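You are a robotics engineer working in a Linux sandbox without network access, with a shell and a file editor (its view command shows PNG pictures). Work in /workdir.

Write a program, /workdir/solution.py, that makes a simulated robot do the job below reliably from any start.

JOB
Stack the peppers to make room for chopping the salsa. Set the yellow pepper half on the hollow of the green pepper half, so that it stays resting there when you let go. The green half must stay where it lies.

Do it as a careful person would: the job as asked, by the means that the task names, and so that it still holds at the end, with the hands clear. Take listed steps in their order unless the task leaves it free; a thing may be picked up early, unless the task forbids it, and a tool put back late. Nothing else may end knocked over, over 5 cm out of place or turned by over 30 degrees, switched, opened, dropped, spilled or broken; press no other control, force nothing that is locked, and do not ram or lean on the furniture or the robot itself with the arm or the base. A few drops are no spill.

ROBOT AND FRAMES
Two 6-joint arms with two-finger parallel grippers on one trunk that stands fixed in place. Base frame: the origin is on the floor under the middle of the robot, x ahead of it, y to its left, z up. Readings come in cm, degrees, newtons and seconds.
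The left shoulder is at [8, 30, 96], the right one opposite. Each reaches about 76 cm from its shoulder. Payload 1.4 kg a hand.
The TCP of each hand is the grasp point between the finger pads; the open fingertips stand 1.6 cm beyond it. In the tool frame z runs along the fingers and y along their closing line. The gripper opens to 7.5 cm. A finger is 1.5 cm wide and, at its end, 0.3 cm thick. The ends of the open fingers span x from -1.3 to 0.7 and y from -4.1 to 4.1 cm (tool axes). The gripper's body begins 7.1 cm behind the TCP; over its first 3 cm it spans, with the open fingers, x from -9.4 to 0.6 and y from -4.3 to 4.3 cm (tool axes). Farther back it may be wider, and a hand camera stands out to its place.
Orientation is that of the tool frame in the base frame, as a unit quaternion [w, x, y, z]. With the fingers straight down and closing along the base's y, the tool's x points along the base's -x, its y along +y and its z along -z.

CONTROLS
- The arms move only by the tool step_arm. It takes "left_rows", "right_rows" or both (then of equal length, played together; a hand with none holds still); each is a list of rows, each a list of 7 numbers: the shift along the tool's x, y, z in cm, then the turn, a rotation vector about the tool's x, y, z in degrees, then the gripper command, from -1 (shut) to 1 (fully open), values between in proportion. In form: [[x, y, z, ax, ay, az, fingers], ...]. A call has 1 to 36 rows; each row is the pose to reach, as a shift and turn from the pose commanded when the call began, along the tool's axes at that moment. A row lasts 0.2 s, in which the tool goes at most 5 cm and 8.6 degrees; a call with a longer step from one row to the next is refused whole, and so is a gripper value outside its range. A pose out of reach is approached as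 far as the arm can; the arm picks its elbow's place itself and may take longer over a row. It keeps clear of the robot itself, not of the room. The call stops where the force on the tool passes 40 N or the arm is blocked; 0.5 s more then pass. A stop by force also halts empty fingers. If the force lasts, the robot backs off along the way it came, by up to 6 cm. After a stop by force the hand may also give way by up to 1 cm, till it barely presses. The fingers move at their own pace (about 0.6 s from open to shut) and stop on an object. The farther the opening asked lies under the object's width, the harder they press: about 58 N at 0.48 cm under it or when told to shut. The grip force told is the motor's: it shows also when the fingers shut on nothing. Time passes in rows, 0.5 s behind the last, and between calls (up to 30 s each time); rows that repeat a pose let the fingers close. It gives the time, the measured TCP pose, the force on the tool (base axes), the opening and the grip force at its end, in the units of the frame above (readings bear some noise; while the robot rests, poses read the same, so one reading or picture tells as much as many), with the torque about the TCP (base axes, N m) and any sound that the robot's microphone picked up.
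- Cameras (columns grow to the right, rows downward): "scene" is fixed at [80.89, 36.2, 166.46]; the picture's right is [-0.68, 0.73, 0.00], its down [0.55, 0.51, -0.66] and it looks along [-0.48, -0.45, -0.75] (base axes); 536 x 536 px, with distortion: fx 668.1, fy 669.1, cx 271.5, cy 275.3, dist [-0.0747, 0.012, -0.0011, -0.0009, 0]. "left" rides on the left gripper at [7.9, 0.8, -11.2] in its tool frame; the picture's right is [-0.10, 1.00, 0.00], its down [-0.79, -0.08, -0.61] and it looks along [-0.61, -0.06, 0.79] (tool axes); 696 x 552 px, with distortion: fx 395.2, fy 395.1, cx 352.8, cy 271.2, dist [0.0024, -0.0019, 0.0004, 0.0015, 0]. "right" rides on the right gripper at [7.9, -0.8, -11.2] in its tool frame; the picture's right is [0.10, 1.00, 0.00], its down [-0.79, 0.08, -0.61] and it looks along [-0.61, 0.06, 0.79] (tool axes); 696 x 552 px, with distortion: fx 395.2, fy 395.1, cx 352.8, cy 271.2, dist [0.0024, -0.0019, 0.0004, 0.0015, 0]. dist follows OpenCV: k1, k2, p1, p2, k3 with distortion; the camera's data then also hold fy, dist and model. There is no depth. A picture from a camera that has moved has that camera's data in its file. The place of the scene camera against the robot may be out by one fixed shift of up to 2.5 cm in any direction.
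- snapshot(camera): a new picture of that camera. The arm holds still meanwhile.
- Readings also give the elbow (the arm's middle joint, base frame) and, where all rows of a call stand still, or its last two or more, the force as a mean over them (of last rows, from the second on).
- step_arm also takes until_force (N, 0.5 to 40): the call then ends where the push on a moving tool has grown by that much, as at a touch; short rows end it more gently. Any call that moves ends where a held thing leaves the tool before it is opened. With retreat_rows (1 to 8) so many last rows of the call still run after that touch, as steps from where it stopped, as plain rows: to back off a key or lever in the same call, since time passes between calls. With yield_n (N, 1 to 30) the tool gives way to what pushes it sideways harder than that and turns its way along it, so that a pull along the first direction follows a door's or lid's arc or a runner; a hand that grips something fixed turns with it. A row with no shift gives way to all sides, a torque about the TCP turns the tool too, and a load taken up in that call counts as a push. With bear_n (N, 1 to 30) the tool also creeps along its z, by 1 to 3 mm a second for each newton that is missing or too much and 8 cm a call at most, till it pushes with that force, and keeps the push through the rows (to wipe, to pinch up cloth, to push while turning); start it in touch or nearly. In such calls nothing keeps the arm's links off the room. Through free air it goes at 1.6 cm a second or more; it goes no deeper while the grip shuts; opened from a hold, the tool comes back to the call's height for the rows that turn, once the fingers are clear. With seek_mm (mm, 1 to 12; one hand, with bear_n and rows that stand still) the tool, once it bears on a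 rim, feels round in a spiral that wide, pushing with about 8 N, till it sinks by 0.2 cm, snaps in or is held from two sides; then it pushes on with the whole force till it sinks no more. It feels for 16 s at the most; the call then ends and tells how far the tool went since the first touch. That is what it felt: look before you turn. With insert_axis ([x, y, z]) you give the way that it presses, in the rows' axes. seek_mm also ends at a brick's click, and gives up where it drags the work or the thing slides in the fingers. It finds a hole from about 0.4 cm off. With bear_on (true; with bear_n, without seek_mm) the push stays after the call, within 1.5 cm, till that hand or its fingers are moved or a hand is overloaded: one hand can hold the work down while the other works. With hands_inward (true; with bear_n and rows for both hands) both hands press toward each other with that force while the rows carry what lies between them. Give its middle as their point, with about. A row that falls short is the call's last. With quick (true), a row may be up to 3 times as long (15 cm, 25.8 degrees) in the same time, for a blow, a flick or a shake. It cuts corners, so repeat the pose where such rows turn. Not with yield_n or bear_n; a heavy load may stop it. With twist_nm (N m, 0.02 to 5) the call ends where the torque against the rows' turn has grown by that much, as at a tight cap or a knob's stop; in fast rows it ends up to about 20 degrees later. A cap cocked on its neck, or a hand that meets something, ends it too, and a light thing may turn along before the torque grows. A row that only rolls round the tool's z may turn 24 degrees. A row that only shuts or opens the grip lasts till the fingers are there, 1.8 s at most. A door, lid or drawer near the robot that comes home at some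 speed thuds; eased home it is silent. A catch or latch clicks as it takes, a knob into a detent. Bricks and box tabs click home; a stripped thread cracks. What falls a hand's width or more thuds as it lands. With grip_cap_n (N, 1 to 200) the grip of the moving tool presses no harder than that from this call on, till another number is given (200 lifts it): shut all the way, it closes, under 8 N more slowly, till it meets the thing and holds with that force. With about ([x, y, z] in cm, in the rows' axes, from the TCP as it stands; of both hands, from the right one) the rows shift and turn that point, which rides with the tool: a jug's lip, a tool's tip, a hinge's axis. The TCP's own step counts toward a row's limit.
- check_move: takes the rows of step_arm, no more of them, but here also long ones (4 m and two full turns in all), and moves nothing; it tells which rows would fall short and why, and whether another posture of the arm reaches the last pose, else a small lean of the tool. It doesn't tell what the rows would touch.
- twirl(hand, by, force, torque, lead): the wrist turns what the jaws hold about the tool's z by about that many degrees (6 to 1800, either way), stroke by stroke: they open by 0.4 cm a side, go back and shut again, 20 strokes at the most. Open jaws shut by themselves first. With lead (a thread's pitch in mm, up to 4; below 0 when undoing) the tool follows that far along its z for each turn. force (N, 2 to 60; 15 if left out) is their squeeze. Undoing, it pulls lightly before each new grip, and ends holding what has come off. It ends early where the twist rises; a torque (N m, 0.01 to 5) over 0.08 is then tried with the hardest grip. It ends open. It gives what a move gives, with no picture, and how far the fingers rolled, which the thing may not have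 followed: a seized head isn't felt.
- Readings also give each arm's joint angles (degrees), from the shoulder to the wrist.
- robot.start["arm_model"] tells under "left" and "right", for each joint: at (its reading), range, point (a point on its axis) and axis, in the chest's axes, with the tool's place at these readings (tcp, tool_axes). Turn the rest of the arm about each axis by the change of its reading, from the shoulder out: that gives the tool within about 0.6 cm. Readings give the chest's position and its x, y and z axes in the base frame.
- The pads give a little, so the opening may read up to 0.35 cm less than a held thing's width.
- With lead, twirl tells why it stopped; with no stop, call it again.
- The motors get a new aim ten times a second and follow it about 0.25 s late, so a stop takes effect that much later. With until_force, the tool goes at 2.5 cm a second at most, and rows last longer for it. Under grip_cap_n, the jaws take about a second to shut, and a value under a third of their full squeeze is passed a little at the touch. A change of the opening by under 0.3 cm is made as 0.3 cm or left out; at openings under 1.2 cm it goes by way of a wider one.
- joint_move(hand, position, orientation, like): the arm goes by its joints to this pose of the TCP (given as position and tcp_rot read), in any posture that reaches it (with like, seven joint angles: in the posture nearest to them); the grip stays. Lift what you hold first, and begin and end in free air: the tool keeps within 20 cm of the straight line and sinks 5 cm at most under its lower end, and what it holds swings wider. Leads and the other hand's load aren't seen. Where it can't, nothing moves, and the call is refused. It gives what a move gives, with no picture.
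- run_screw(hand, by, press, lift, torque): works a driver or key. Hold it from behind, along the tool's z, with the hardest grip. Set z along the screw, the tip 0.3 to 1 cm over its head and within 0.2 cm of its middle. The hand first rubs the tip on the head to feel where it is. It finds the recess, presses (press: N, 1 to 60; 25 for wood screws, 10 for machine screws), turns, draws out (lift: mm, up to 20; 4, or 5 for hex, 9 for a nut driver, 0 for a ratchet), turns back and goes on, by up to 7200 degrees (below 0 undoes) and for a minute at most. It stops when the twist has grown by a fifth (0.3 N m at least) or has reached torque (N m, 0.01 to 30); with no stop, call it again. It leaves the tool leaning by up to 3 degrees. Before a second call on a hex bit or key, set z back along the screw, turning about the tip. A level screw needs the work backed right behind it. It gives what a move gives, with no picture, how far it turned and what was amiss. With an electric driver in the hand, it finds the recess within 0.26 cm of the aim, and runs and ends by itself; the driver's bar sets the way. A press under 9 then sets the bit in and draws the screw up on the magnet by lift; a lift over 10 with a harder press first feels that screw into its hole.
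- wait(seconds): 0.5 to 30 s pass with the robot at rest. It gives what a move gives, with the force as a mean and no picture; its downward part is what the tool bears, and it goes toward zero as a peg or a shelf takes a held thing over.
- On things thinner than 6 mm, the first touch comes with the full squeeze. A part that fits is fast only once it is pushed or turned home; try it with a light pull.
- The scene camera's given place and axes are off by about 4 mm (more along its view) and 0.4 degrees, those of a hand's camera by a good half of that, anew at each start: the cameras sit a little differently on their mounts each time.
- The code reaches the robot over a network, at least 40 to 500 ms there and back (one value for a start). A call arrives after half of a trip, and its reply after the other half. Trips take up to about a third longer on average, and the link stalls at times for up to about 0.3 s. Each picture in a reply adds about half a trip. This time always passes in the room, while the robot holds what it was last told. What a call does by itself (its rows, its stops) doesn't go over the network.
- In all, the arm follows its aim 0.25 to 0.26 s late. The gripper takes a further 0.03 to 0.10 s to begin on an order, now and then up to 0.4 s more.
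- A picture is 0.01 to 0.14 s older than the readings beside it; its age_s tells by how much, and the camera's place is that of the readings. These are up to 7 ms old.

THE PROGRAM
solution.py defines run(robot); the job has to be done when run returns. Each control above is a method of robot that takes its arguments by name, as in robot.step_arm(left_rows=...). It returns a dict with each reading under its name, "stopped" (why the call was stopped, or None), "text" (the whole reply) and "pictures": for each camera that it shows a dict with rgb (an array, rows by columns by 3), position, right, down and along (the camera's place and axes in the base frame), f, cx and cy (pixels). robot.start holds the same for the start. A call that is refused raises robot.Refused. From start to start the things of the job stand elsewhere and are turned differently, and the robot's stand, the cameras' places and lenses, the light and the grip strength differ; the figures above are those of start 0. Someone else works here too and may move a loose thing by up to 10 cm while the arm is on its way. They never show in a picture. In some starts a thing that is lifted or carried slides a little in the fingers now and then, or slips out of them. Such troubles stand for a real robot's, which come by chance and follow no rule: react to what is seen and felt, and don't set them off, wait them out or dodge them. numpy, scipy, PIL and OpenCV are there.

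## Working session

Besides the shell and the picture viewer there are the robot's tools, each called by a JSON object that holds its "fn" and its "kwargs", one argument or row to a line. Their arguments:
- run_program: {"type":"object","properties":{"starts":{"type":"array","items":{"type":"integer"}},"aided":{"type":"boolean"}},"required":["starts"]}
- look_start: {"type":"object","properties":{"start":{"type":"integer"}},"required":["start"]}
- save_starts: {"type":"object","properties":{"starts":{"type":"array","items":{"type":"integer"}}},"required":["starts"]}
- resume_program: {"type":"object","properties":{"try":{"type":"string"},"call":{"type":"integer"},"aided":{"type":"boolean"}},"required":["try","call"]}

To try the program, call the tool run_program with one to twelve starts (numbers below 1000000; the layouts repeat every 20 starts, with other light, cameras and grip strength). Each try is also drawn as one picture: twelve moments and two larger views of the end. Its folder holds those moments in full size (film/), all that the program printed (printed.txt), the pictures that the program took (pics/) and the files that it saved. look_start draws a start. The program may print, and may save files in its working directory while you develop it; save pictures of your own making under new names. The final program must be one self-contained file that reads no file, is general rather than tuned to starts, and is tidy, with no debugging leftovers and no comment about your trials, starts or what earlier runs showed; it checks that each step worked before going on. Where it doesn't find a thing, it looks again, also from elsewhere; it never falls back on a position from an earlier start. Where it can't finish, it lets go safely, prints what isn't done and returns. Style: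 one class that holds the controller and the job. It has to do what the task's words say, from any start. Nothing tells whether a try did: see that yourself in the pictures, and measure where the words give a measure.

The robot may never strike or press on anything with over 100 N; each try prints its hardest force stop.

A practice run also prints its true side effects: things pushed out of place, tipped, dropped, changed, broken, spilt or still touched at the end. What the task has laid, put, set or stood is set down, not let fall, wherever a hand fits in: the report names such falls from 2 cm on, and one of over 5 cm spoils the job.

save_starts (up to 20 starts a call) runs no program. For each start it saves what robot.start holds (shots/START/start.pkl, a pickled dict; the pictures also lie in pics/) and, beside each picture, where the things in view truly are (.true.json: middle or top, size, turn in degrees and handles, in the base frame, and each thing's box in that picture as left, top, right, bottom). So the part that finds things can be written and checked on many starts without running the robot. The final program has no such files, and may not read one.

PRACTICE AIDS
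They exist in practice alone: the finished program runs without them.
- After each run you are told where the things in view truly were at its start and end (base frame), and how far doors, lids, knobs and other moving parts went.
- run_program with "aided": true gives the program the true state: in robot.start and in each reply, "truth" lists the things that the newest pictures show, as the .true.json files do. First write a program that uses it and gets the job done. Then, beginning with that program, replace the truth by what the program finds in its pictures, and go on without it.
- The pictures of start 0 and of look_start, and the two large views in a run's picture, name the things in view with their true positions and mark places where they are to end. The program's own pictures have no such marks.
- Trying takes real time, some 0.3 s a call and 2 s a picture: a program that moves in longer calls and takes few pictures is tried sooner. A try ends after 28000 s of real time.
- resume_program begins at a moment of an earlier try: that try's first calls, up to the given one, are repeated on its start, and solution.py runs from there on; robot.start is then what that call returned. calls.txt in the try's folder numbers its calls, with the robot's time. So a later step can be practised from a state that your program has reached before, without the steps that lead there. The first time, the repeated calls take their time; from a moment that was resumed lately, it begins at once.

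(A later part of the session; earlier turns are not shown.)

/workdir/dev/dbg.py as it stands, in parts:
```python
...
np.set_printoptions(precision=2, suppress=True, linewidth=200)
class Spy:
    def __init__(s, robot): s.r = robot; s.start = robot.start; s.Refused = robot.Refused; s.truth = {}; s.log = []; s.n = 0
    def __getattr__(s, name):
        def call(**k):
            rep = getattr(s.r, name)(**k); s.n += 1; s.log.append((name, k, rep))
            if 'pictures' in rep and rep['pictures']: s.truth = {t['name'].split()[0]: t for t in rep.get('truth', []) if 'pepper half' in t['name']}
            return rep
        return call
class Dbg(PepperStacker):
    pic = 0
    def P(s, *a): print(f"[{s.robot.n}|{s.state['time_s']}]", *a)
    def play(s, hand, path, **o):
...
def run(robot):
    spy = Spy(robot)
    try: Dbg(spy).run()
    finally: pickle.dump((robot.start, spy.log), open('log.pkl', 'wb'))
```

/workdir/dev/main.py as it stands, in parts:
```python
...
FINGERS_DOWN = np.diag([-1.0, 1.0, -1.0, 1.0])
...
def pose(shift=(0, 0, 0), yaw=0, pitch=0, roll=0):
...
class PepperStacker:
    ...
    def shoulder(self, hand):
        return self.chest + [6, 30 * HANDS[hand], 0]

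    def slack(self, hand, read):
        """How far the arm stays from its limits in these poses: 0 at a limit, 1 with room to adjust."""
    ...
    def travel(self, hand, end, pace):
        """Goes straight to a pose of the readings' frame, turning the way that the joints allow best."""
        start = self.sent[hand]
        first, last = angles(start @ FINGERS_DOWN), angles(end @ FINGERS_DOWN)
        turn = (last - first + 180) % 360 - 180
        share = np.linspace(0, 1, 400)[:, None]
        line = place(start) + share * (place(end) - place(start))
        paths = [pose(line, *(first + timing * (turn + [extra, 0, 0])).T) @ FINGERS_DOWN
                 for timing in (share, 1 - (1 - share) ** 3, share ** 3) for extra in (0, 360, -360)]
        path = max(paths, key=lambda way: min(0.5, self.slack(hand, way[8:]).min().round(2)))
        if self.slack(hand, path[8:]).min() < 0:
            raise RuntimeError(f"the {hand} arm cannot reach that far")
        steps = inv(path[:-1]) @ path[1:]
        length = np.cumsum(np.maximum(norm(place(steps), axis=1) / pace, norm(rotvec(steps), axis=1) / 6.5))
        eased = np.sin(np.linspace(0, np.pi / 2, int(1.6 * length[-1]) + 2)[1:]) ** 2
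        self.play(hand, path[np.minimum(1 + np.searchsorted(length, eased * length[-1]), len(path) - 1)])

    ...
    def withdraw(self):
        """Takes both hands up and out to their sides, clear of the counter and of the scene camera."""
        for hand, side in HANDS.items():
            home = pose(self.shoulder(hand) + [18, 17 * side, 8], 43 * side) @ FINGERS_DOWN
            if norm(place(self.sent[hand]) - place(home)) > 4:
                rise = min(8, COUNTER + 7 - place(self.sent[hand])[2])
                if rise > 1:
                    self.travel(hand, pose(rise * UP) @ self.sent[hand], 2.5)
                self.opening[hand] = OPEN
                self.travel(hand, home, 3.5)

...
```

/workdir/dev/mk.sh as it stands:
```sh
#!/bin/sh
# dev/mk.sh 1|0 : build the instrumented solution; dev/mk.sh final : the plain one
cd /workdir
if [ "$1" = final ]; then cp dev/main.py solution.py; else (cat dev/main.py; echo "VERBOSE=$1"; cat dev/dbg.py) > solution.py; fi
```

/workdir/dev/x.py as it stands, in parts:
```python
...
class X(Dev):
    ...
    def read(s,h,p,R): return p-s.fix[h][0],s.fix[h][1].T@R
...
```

View /workdir/dev/s.png

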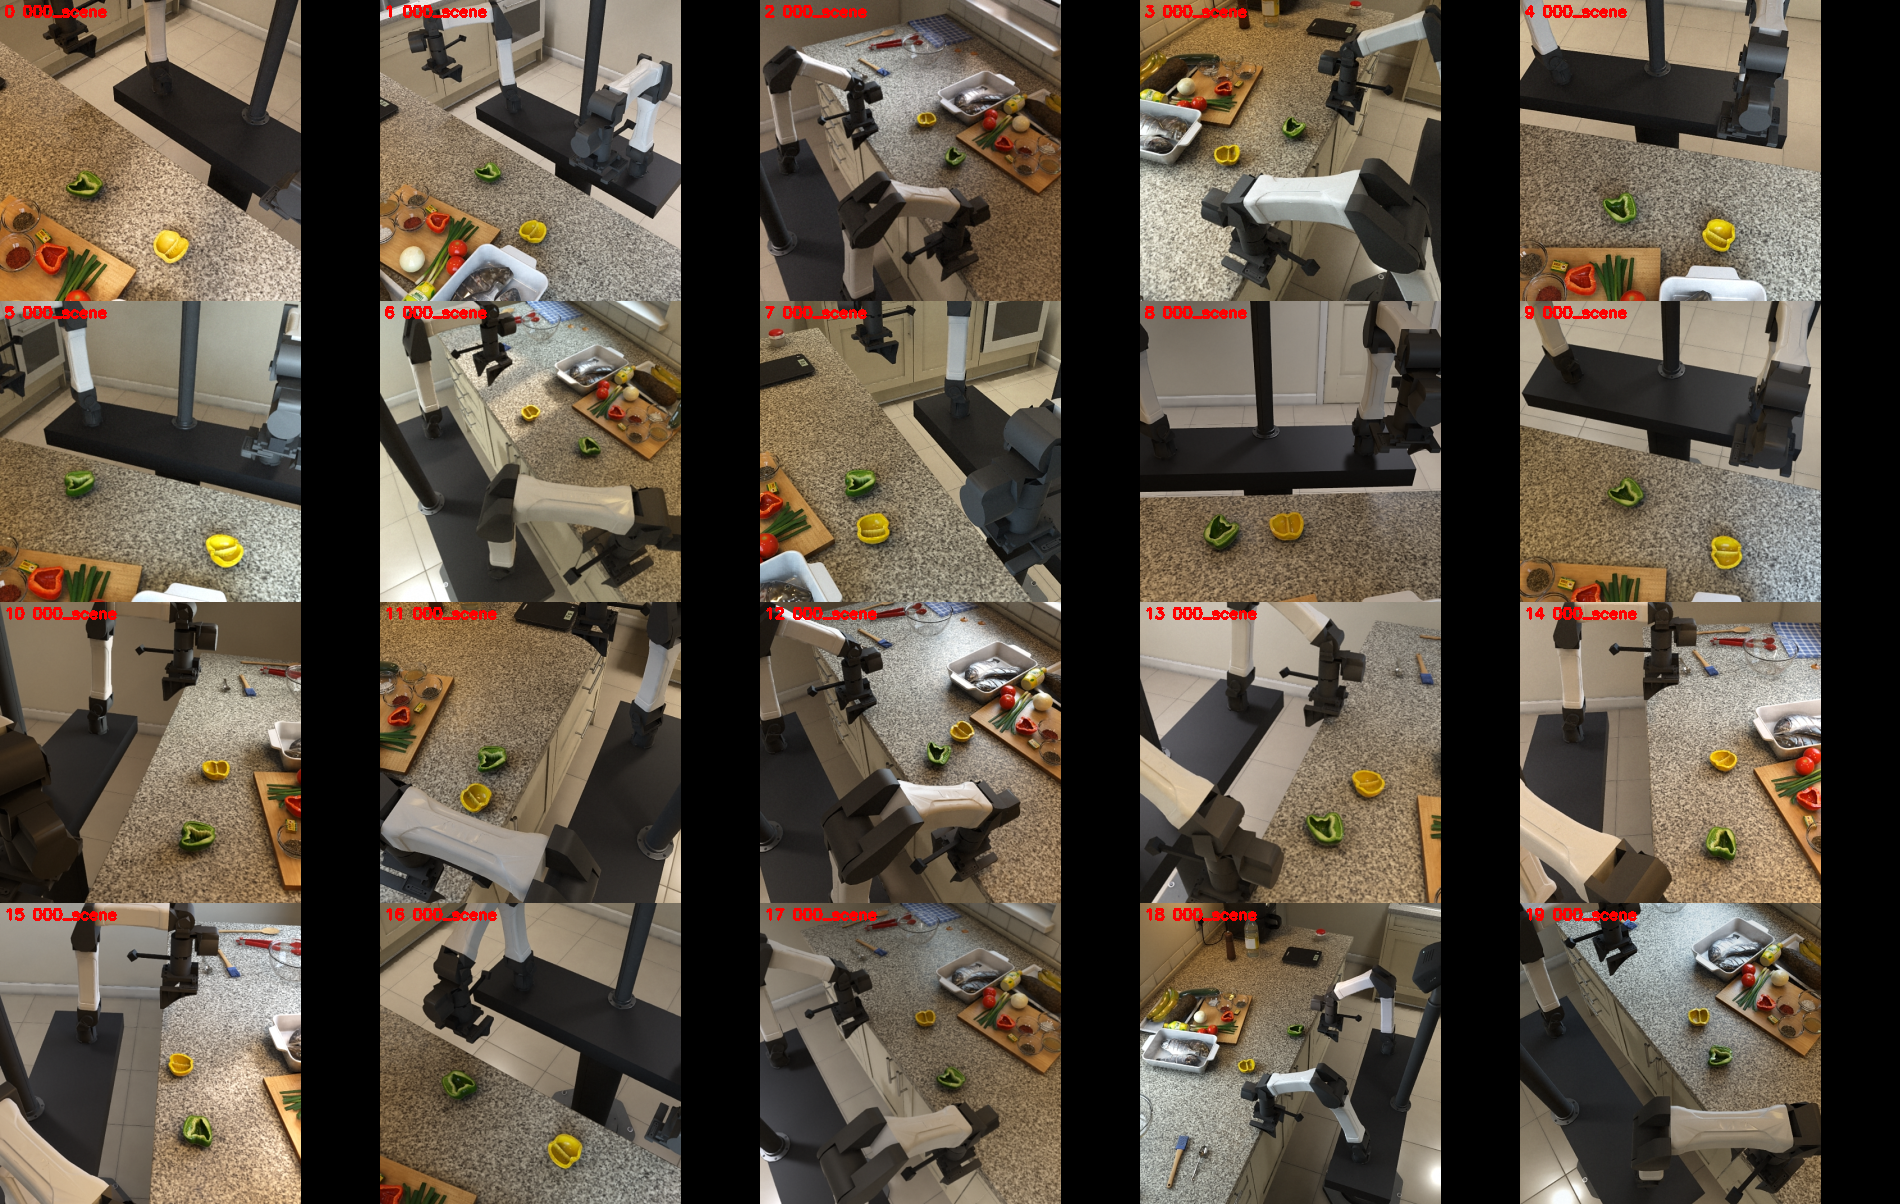

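```bash
cd /workdir && python3 - <<'EOF'
import re
s=open('dev/main.py').read()
s=s.replace("home = pose(self.shoulder(hand) + [18, 17 * side, 8], 43 * side) @ FINGERS_DOWN","home = pose(self.shoulder(hand) + [20, 20 * side, 6], 45 * side, -20) @ FINGERS_DOWN")
s=s.replace("""        path = max(paths, key=lambda way: min(0.5, self.slack(hand, way[8:]).min().round(2)))
        if self.slack(hand, path[8:]).min() < 0:
""","""        path = max(paths, key=lambda way: min(0.5, self.slack(hand, way[8:]).min().round(2)))
        if self.slack(hand, path).min() < min(0, self.slack(hand, start) - 0.05):
""")
open('dev/main.py','w').write(s)
EOF
dev/mk.sh 1
```

```text
(no output)
```

{"fn": "run_program", "kwargs": {
  "starts": [8,1,4],
  "aided": true
}}

```text
start 8: the program ran to its end; ended at 63 s after 29 calls; force stops 0; side effects: none; picture: runs/018_start8/film.png
truly, at the start (base frame, cm): yellow pepper half middle [42.6, 5.7, 91.5], turned -174.0 degrees; green pepper half middle [44.0, -7.8, 91.8], turned 171.0 degrees; kitchen scale middle [54.0, -72.0, 90.9], turned -86.0 degrees
truly, at the end (base frame, cm): yellow pepper half middle [43.8, -7.7, 94.7], turned -154.0 degrees; green pepper half middle [44.0, -7.8, 91.8], turned 171.0 degrees; kitchen scale tare button middle [45.8, -78.1, 91.9], slid to -0.0 (shut 0.0, open 0.2); kitchen scale middle [54.0, -72.0, 90.9], turned -86.0 degrees; top pan unit pan drawer middle [54.6, -70.4, 77.0], slid to 0.0 (shut 0.0, open 47.5)
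truly, parts that move: top pan unit pan drawer slides from 0 (shut) to 475 (open) mm: 0 at the start, 0 to 0 on the way, 0 at the end; kitchen scale tare button slides from 0 (shut) to 2 (open) mm: -0 at the start, -0 to -0 on the way, -0 at the end
404 fix [0.4  1.02 0.35] [-0.52  0.01 -0.34] mount [  7.81   0.91 -11.34]
[13|32.6] track yellow True ['l'] mid [43.12  5.95 91.4 ] yaw -173 tilt 1 iou [0.97] | TRUE [42.6, 5.7, 91.5] -174.0 0
[14|36.1]   mv l 7 tool [42.81  6.52 95.92] lag [-0.21  0.05 -0.55] gap 6.35 6.4 F [-2.1, 0.4, -3.0] 
[15|37.5]   mv l 2 tool [43.09  6.48 96.54] lag [-0.27  0.12 -1.06] gap 6.35 5.9 F [-0.8, -0.2, -3.6] 
[16|38.7]   mv l 1 tool [43.34  6.43 97.08] lag [-0.08  0.14 -1.04] gap 6.35 6.2 F [0.9, -1.3, -2.4] 
[17|38.7]   look left 573 fix [0.38 0.99 0.46] [-0.55 -0.06 -0.37] mount [  7.81   0.91 -11.34]
[17|38.7] track yellow True ['l'] mid [43.3   5.79 96.05] yaw -173 tilt 2 iou [0.97] | TRUE [42.8, 5.7, 96.2] -174.0 0
[18|43.1]   mv l 12 tool [44.24 -6.84 97.28] lag [0.08 0.27 0.13] gap 6.35 6.3 F [-5.9, 5.7, -2.4] 
[19|43.1]   look left 562 fix [0.36 1.05 0.26] [-0.21  0.32 -0.47] mount [  7.81   0.91 -11.34]
[19|43.1] track yellow True ['l'] mid [44.42 -7.38 95.87] yaw -153 tilt 2 iou [0.97] | TRUE [43.8, -7.3, 96.1] -154.0 1
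[19|43.1] track green True ['l'] mid [44.48 -7.3  91.8 ] yaw 173 tilt 0 iou [0.95] | TRUE [44.0, -7.8, 91.8] 171.0 0
[20|43.1]   look left 597 fix [0.36 1.04 0.26] [-0.21  0.33 -0.49] mount [  7.81   0.91 -11.34]
[20|43.1] track yellow True ['l'] mid [44.42 -7.43 95.85] yaw -153 tilt 3 iou [0.97] | TRUE [43.8, -7.4, 96.1] -154.0 1
[20|43.1] track green True ['l'] mid [44.51 -7.3  91.8 ] yaw 172 tilt 0 iou [0.93] | TRUE [44.0, -7.8, 91.8] 171.0 0
[21|46.7]   mv l 2 tool [44.02 -7.04 96.03] lag [-0.01  0.24  0.43] gap 6.35 5.6 F [1.9, 0.1, 2.0] 
[22|47.9]   mv l 1 tool [44.15 -7.08 95.76] lag [0.02 0.17 0.46] gap 6.35 6.3 F [-4.0, 4.1, -0.5] 
[23|49.9]   mv l 4 tool [44.19 -7.16 95.79] lag [0.06 0.09 0.49] gap 7.47 0.0 F [1.2, -1.0, 1.3] 
[24|51.7]   mv l 4 tool [44.04 -6.92 98.03] lag [ 0.05  0.08 -0.18] gap 7.47 0.2 F [-4.2, 4.8, -3.0] 
[25|53.7]   mv l 5 tool [ 42.69  -4.97 102.48] lag [-0.06 -0.2  -0.93] gap 7.47 0.1 F [-4.7, 2.1, -4.3] 
[26|53.7]   look left 681 fix [0.12 0.8  0.36] [-0.06  0.31 -0.58] mount [  7.81   0.91 -11.34]
[28|62.2]   mv l 27 tool [ 26.11  50.62 102.18] lag [-0.01 -0.19 -0.17] gap 7.47 0.0 F [-2.2, -2.0, -3.0] 
[29|62.2] track green True ['l', 's'] mid [44.52 -7.37 91.8 ] yaw 172 tilt 0 iou [0.92 0.95] | TRUE [44.0, -7.8, 91.8] 171.0 0
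[29|62.2] track yellow True ['l', 's'] mid [44.37 -7.52 94.49] yaw -153 tilt 6 iou [0.95 0.93] | TRUE [43.8, -7.7, 94.7] -154.0 7
The yellow half rests on the hollow of the green half.

start 1: the program ran to its end; ended at 56 s after 32 calls; force stops 0; side effects: none; picture: runs/018_start1/film.png
truly, at the start (base frame, cm): yellow pepper half middle [53.6, 23.0, 91.5], turned 10.0 degrees; green pepper half middle [45.3, -3.7, 91.8], turned -73.0 degrees; kitchen scale tare button middle [45.8, -73.1, 91.9], slid to -0.0 (shut 0.0, open 0.2); kitchen scale middle [54.0, -67.0, 90.9], turned -86.0 degrees
truly, at the end (base frame, cm): yellow pepper half middle [45.6, -3.6, 94.6], turned 10.0 degrees; green pepper half middle [45.5, -3.9, 91.8], turned -74.0 degrees; kitchen scale tare button middle [45.8, -73.1, 91.9], slid to -0.0 (shut 0.0, open 0.2); kitchen scale middle [54.0, -67.0, 90.9], turned -86.0 degrees; top pan unit pan drawer middle [54.6, -65.4, 77.0], slid to 0.0 (shut 0.0, open 47.5)
truly, parts that move: kitchen scale tare button slides from 0 (shut) to 2 (open) mm: -0 at the start, -0 to -0 on the way, -0 at the end; top pan unit pan drawer slides from 0 (shut) to 475 (open) mm: 0 at the start, 0 to 0 on the way, 0 at the end
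[52.14 23.75 92.62] lag [-0.07 -0.   -0.53] gap 6.22 8.9 F [-1.6, -0.2, -0.5] 
[16|29.4]   look left 413 fix [-1.37  0.16 -0.1 ] [ 1.91 -0.46 -0.12] mount [  8.08   0.62 -10.99]
[16|29.4] track yellow True ['l'] mid [52.24 22.97 91.26] yaw 12 tilt 2 iou [0.97] | TRUE [53.5, 23.0, 91.5] 10.0 0
[17|32.4]   mv l 7 tool [52.13 23.7  97.84] lag [-0.07  0.06 -0.08] gap 6.29 12.0 F [4.0, 0.4, 2.0] 
[18|33.2]   mv l 1 tool [52.06 23.68 97.52] lag [-0.14  0.1   0.06] gap 6.22 8.5 F [-3.5, 0.5, -0.3] 
[19|33.2]   look left 462 fix [-1.35  0.21 -0.05] [ 1.8  -0.56 -0.02] mount [  8.08   0.62 -10.99]
[19|33.2] track yellow True ['l'] mid [52.2  23.01 96.09] yaw 12 tilt 1 iou [0.95] | TRUE [53.5, 23.0, 96.4] 10.0 1
[21|39.8]   mv l 25 tool [44.03 -2.44 97.43] lag [-0.29  0.29 -0.05] gap 6.22 8.6 F [-4.8, 4.2, -2.7] 
[22|39.8]   look left 528 fix [-1.06  0.36 -0.35] [ 2.07 -1.37  0.22] mount [  8.08   0.62 -10.99]
[22|39.8] track yellow True ['l'] mid [44.49 -3.04 95.32] yaw 11 tilt 2 iou [0.98] | TRUE [45.5, -3.1, 95.7] 11.0 4
[22|39.8] track green True ['l'] mid [44.19 -3.43 91.8 ] yaw -70 tilt 0 iou [0.95] | TRUE [45.3, -3.7, 91.8] -73.0 0
[23|41.0]   mv l 1 tool [44.51 -2.81 97.5 ] lag [-0.16  0.18  0.05] gap 6.22 8.6 F [-6.4, 4.1, -4.3] 
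[24|41.0]   look left 547 fix [-1.08  0.34 -0.34] [ 2.06 -1.45  0.37] mount [  8.08   0.62 -10.99]
[24|41.0] track yellow True ['l'] mid [44.67 -3.59 95.74] yaw 12 tilt 3 iou [0.98] | TRUE [45.7, -3.6, 96.1] 11.0 3
[24|41.0] track green True ['l'] mid [44.18 -3.42 91.8 ] yaw -71 tilt 0 iou [0.94] | TRUE [45.3, -3.7, 91.8] -73.0 0
[25|42.5]   mv l 2 tool [44.48 -2.82 96.09] lag [-0.03  0.04 -0.13] gap 6.22 8.6 F [9.0, -5.6, 3.9] 
[26|44.9]   mv l 4 tool [44.52 -2.75 96.03] lag [ 0.01  0.11 -0.19] gap 7.5 0.0 F [-0.9, 0.2, 0.4] 
[27|46.4]   mv l 4 tool [44.42 -2.66 99.57] lag [ 0.01 -0.05  0.43] gap 7.5 0.1 F [3.7, -2.6, 0.8] 
[28|47.9]   mv l 5 tool [ 43.65  -0.44 103.8 ] lag [ 0.14 -0.08 -0.63] gap 7.5 0.1 F [-0.4, -0.4, -3.5] 
[29|47.9]   look left 614 fix [-1.26  0.05 -0.38] [ 2.15 -1.5   0.18] mount [  8.08   0.62 -10.99]
[31|56.2]   mv l 32 tool [ 24.64  50.02 101.56] lag [-0.1  -0.04 -0.06] gap 7.5 0.0 F [-2.4, -2.9, -2.9] 
[32|56.2] track green True ['l', 's'] mid [44.24 -3.58 91.8 ] yaw -75 tilt 0 iou [0.93 0.93] | TRUE [45.5, -3.9, 91.8] -74.0 0
[32|56.2] track yellow True ['l', 's'] mid [44.44 -3.17 94.49] yaw 10 tilt 5 iou [0.97 0.92] | TRUE [45.6, -3.6, 94.6] 10.0 3
The yellow half rests on the hollow of the green half.

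start 4: the program ran to its end; ended at 52 s after 32 calls; force stops 0; side effects: none; picture: runs/018_start4/film.png
truly, at the start (base frame, cm): yellow pepper half middle [53.6, 27.6, 91.5], turned 70.0 degrees; green pepper half middle [51.4, 4.4, 91.8], turned -120.0 degrees; kitchen scale tare button middle [45.8, -73.1, 91.9], slid to -0.0 (shut 0.0, open 0.2); kitchen scale middle [54.0, -67.0, 90.9], turned -86.0 degrees; top pan unit pan drawer middle [54.6, -65.4, 77.0], slid to 0.0 (shut 0.0, open 47.5)
truly, at the end (base frame, cm): yellow pepper half middle [51.6, 4.2, 94.7], turned 62.0 degrees; green pepper half middle [51.4, 4.4, 91.8], turned -120.0 degrees; kitchen scale tare button middle [45.8, -73.1, 91.9], slid to -0.0 (shut 0.0, open 0.2); kitchen scale middle [54.0, -67.0, 90.9], turned -86.0 degrees; top pan unit pan drawer middle [54.6, -65.4, 77.0], slid to 0.0 (shut 0.0, open 47.5)
truly, parts that move: kitchen scale tare button slides from 0 (shut) to 2 (open) mm: -0 at the start, -0 to -0 on the way, -0 at the end; top pan unit pan drawer slides from 0 (shut) to 475 (open) mm: 0 at the start, 0 to 0 on the way, 0 at the end
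  look left 387 fix [-0.24 -1.37  0.23] [ 0.32 -0.4   0.05] mount [  7.6    1.05 -10.86]
[17|28.1] track yellow True ['l'] mid [54.03 26.05 91.26] yaw 73 tilt 2 iou [0.97] | TRUE [53.7, 27.7, 91.5] 70.0 0
[18|31.3]   mv l 7 tool [53.08 26.39 96.99] lag [-0.2   0.01 -0.23] gap 6.3 8.4 F [-2.2, 0.2, -1.7] 
[19|32.1]   mv l 1 tool [53.22 26.42 97.06] lag [-0.1   0.02 -0.6 ] gap 6.3 8.7 F [6.9, -0.3, 1.1] 
[20|33.0]   mv l 1 tool [53.09 26.48 97.22] lag [-0.13  0.09 -0.81] gap 6.3 8.3 F [5.6, 0.4, 0.3] 
[21|33.0]   look left 497 fix [-0.23 -1.38  0.17] [ 0.25 -0.23  0.04] mount [  7.6    1.05 -10.86]
[21|33.0] track yellow True ['l'] mid [54.04 26.2  95.72] yaw 73 tilt 2 iou [0.98] | TRUE [53.7, 27.8, 95.9] 71.0 2
[22|38.3]   mv l 21 tool [50.73  3.13 97.4 ] lag [-0.13  0.24 -0.04] gap 6.3 8.3 F [-8.4, 6.3, -3.8] 
[23|38.3]   look left 456 fix [-0.21 -1.38  0.1 ] [ 0.82 -0.53  0.13] mount [  7.6    1.05 -10.86]
[23|38.3] track yellow True ['l'] mid [51.63  2.72 95.83] yaw 62 tilt 4 iou [0.96] | TRUE [51.4, 4.4, 96.0] 61.0 2
[23|38.3] track green True ['l'] mid [51.5   2.76 91.8 ] yaw -119 tilt 0 iou [0.92] | TRUE [51.4, 4.4, 91.8] -120.0 0
[24|38.3]   look left 482 fix [-0.21 -1.38  0.1 ] [ 0.81 -0.54  0.12] mount [  7.6    1.05 -10.86]
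[24|38.3] track yellow True ['l'] mid [51.61  2.73 95.84] yaw 63 tilt 4 iou [0.96] | TRUE [51.4, 4.4, 96.0] 61.0 2
[24|38.3] track green True ['l'] mid [51.57  2.69 91.8 ] yaw -119 tilt 0 iou [0.91] | TRUE [51.4, 4.4, 91.8] -120.0 0
[25|40.6]   mv l 2 tool [50.99  2.67 96.7 ] lag [-0.13  0.12  0.66] gap 6.3 8.5 F [0.2, 0.5, 1.7] 
[26|41.4]   mv l 1 tool [51.07  2.67 96.1 ] lag [-0.04 -0.01  0.77] gap 6.3 8.1 F [2.2, -0.9, 2.7] 
[27|43.0]   mv l 4 tool [51.07  2.71 95.77] lag [-0.04  0.03  0.44] gap 7.5 0.1 F [2.8, -1.1, 1.1] 
[28|44.5]   mv l 4 tool [50.91  2.83 98.6 ] lag [0.02 0.04 0.33] gap 7.5 0.1 F [-6.6, 3.6, -3.1] 
[29|46.1]   mv l 5 tool [ 49.17   3.87 102.73] lag [ 0.25  0.1  -0.96] gap 7.5 0.1 F [-1.0, 0.0, -2.0] 
[30|46.1]   look left 582 fix [-0.23 -1.47  0.08] [ 0.76 -0.34  0.06] mount [  7.6    1.05 -10.86]
[31|52.2]   mv l 24 tool [ 25.7   48.26 101.87] lag [-0.08 -0.27 -0.22] gap 7.5 0.1 F [-1.5, -2.8, -3.3] 
[32|52.2] track green True ['l', 's'] mid [51.54  2.71 91.8 ] yaw -119 tilt 0 iou [0.92 0.93] | TRUE [51.4, 4.4, 91.8] -120.0 0
[32|52.2] track yellow True ['l', 's'] mid [51.86  2.52 94.41] yaw 64 tilt 9 iou [0.95 0.91] | TRUE [51.6, 4.2, 94.7] 62.0 5
The yellow half rests on the hollow of the green half.
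```

View /workdir/runs/018_start1/film.png

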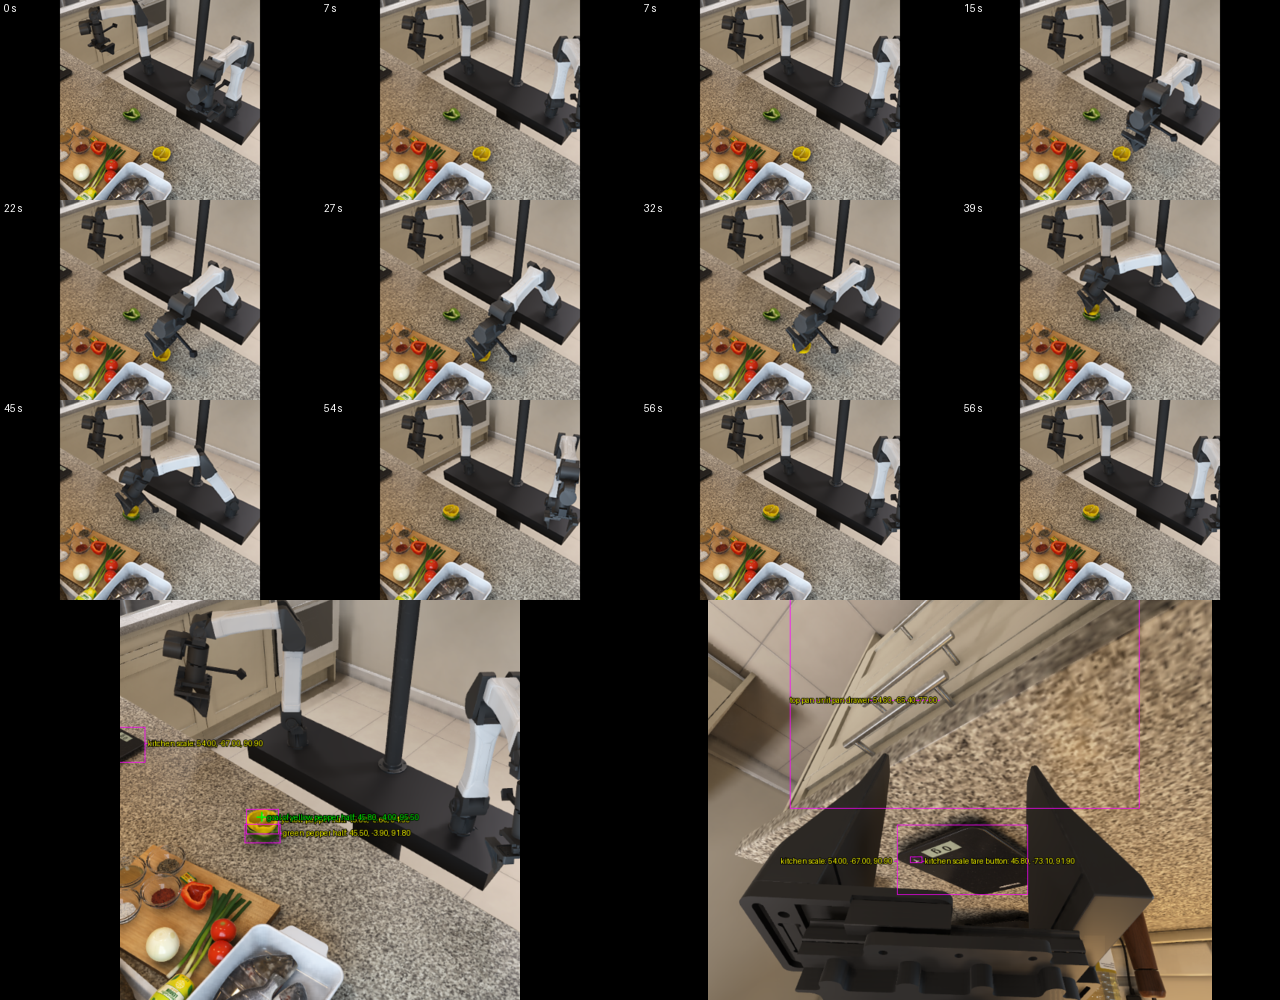

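```bash
cd /workdir && cat runs/018_start1/printed.txt | head -50; ls runs/018_start1
```

```text
[1|3.8]   mv l 16 tool [ 25.76  49.73 101.92] lag [-0.24 -0.28 -0.08] gap 7.5 0.1 F [-1.3, -2.1, -1.2] 
[2|7.0]   mv r 13 tool [ 25.92 -49.66 101.85] lag [-0.08  0.33 -0.15] gap 7.5 0.0 F [-2.6, 2.6, -3.2] 
[3|7.0] search green True ['s'] mid [44.06 -3.41 91.8 ] yaw -72 tilt 0 iou [0.97] | TRUE [45.3, -3.7, 91.8] -73.0 0
[3|7.0] search yellow True ['s'] mid [52.3  23.36 91.5 ] yaw 14 tilt 0 iou [0.94] | TRUE [53.6, 23.0, 91.5] 10.0 0
[3|7.0] PLAN left stack ypr [-70.63 -30.     0.  ] slack 2.9 
[5|17.0]   mv l 29 tool [ 51.26  26.27 100.  ] lag [-0.09  0.19  0.2 ] gap 7.5 0.0 F [-11.6, 0.4, -5.4] 
[6|17.0]   look left 545 fix [-1.38  0.35 -0.02] [ 1.81 -0.54 -0.  ] mount [  8.08   0.62 -10.99]
[6|17.0] search yellow True ['l'] mid [52.25 23.39 91.5 ] yaw 9 tilt 0 iou [0.97] | TRUE [53.6, 23.0, 91.5] 10.0 0
[6|17.0] PLAN left stack ypr [-86.08 -29.68   9.22] slack 2.9 
[7|21.8]   mv l 8 tool [52.26 23.83 95.95] lag [-0.02  0.26  0.49] gap 7.5 0.0 F [0.1, 0.6, 0.9] 
[8|22.6]   mv l 1 tool [52.11 23.7  95.04] lag [-0.09  0.19 -0.13] gap 7.5 0.0 F [3.1, 1.3, 0.7] 
[9|23.4]   mv l 1 tool [52.14 23.71 95.1 ] lag [-0.13  0.13 -0.69] gap 7.5 0.0 F [3.9, 0.5, 0.4] 
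[10|24.2]   mv l 1 tool [52.16 23.79 95.37] lag [-0.15  0.15 -0.99] gap 7.5 0.0 F [-3.7, -1.0, -4.4] 
[11|24.2]   look left 503 fix [-1.36  0.23 -0.13] [ 1.89 -0.4  -0.05] mount [  8.08   0.62 -10.99]
[11|24.2] track yellow True ['l'] mid [52.27 23.41 91.5 ] yaw 9 tilt 0 iou [0.97] | TRUE [53.6, 23.0, 91.5] 10.0 0
[12|26.1]   mv l 4 tool [52.32 23.7  93.16] lag [-0.02  0.07 -0.49] gap 7.5 0.0 F [5.6, 1.3, 1.2] 
[13|26.9]   mv l 1 tool [52.13 23.6  92.65] lag [-0.08 -0.11 -0.5 ] gap 7.5 0.1 F [9.4, 1.9, 1.9] 
[14|26.9]   look left 390 fix [-1.36  0.27 -0.13] [ 1.8  -0.37  0.05] mount [  8.08   0.62 -10.99]
[14|26.9] track yellow True ['l'] mid [52.28 23.38 91.5 ] yaw 10 tilt 0 iou [0.97] | TRUE [53.6, 23.0, 91.5] 10.0 0
[15|29.4]   mv l 4 tool [52.14 23.75 92.62] lag [-0.07 -0.   -0.53] gap 6.22 8.9 F [-1.6, -0.2, -0.5] 
[16|29.4]   look left 413 fix [-1.37  0.16 -0.1 ] [ 1.91 -0.46 -0.12] mount [  8.08   0.62 -10.99]
[16|29.4] track yellow True ['l'] mid [52.24 22.97 91.26] yaw 12 tilt 2 iou [0.97] | TRUE [53.5, 23.0, 91.5] 10.0 0
[17|32.4]   mv l 7 tool [52.13 23.7  97.84] lag [-0.07  0.06 -0.08] gap 6.29 12.0 F [4.0, 0.4, 2.0] 
[18|33.2]   mv l 1 tool [52.06 23.68 97.52] lag [-0.14  0.1   0.06] gap 6.22 8.5 F [-3.5, 0.5, -0.3] 
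[19|33.2]   look left 462 fix [-1.35  0.21 -0.05] [ 1.8  -0.56 -0.02] mount [  8.08   0.62 -10.99]
[19|33.2] track yellow True ['l'] mid [52.2  23.01 96.09] yaw 12 tilt 1 iou [0.95] | TRUE [53.5, 23.0, 96.4] 10.0 1
[21|39.8]   mv l 25 tool [44.03 -2.44 97.43] lag [-0.29  0.29 -0.05] gap 6.22 8.6 F [-4.8, 4.2, -2.7] 
[22|39.8]   look left 528 fix [-1.06  0.36 -0.35] [ 2.07 -1.37  0.22] mount [  8.08   0.62 -10.99]
[22|39.8] track yellow True ['l'] mid [44.49 -3.04 95.32] yaw 11 tilt 2 iou [0.98] | TRUE [45.5, -3.1, 95.7] 11.0 4
[22|39.8] track green True ['l'] mid [44.19 -3.43 91.8 ] yaw -70 tilt 0 iou [0.95] | TRUE [45.3, -3.7, 91.8] -73.0 0
[23|41.0]   mv l 1 tool [44.51 -2.81 97.5 ] lag [-0.16  0.18  0.05] gap 6.22 8.6 F [-6.4, 4.1, -4.3] 
[24|41.0]   look left 547 fix [-1.08  0.34 -0.34] [ 2.06 -1.45  0.37] mount [  8.08   0.62 -10.99]
[24|41.0] track yellow True ['l'] mid [44.67 -3.59 95.74] yaw 12 tilt 3 iou [0.98] | TRUE [45.7, -3.6, 96.1] 11.0 3
[24|41.0] track green True ['l'] mid [44.18 -3.42 91.8 ] yaw -71 tilt 0 iou [0.94] | TRUE [45.3, -3.7, 91.8] -73.0 0
[25|42.5]   mv l 2 tool [44.48 -2.82 96.09] lag [-0.03  0.04 -0.13] gap 6.22 8.6 F [9.0, -5.6, 3.9] 
[26|44.9]   mv l 4 tool [44.52 -2.75 96.03] lag [ 0.01  0.11 -0.19] gap 7.5 0.0 F [-0.9, 0.2, 0.4] 
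[27|46.4]   mv l 4 tool [44.42 -2.66 99.57] lag [ 0.01 -0.05  0.43] gap 7.5 0.1 F [3.7, -2.6, 0.8] 
[28|47.9]   mv l 5 tool [ 43.65  -0.44 103.8 ] lag [ 0.14 -0.08 -0.63] gap 7.5 0.1 F [-0.4, -0.4, -3.5] 
[29|47.9]   look left 614 fix [-1.26  0.05 -0.38] [ 2.15 -1.5   0.18] mount [  8.08   0.62 -10.99]
[31|56.2]   mv l 32 tool [ 24.64  50.02 101.56] lag [-0.1  -0.04 -0.06] gap 7.5 0.0 F [-2.4, -2.9, -2.9] 
[32|56.2] track green True ['l', 's'] mid [44.24 -3.58 91.8 ] yaw -75 tilt 0 iou [0.93 0.93] | TRUE [45.5, -3.9, 91.8] -74.0 0
[32|56.2] track yellow True ['l', 's'] mid [44.44 -3.17 94.49] yaw 10 tilt 5 iou [0.97 0.92] | TRUE [45.6, -3.6, 94.6] 10.0 3
The yellow half rests on the hollow of the green half.
calls.txt
film
film.png
log.pkl
pics
printed.txt
solution.py
v003.jpg
v006.jpg
v011.jpg
v014.jpg
v016.jpg
v019.jpg
v022.jpg
v024.jpg
v032.jpg
```

```bash
cd /workdir && python3 - <<'EOF'
s=open('dev/dbg.py').read()
s=s.replace("""    def P(s, *a): print(f"[{s.robot.n}|{s.state['time_s']}]", *a)""","""    def P(s, *a): print(f"[{s.robot.n}|{s.state['time_s']}]", *a, file=LOG, flush=True)""")
s=s.replace("class Spy:","LOG = open('log.txt', 'w')\n_print = print\ndef print(*a, **k):\n    _print(*a, **k)\n    if 'file' not in k: _print('>>>', *a, file=LOG, flush=True)\nclass Spy:")
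s=s.replace("    finally: pickle.dump","    except Exception as e: print('CRASH', repr(e), __import__('traceback').format_exc()[-500:] if not isinstance(e, RuntimeError) else '')\n    finally: pickle.dump")
open('dev/dbg.py','w').write(s)
EOF
dev/mk.sh 1
```

```text
(no output)
```

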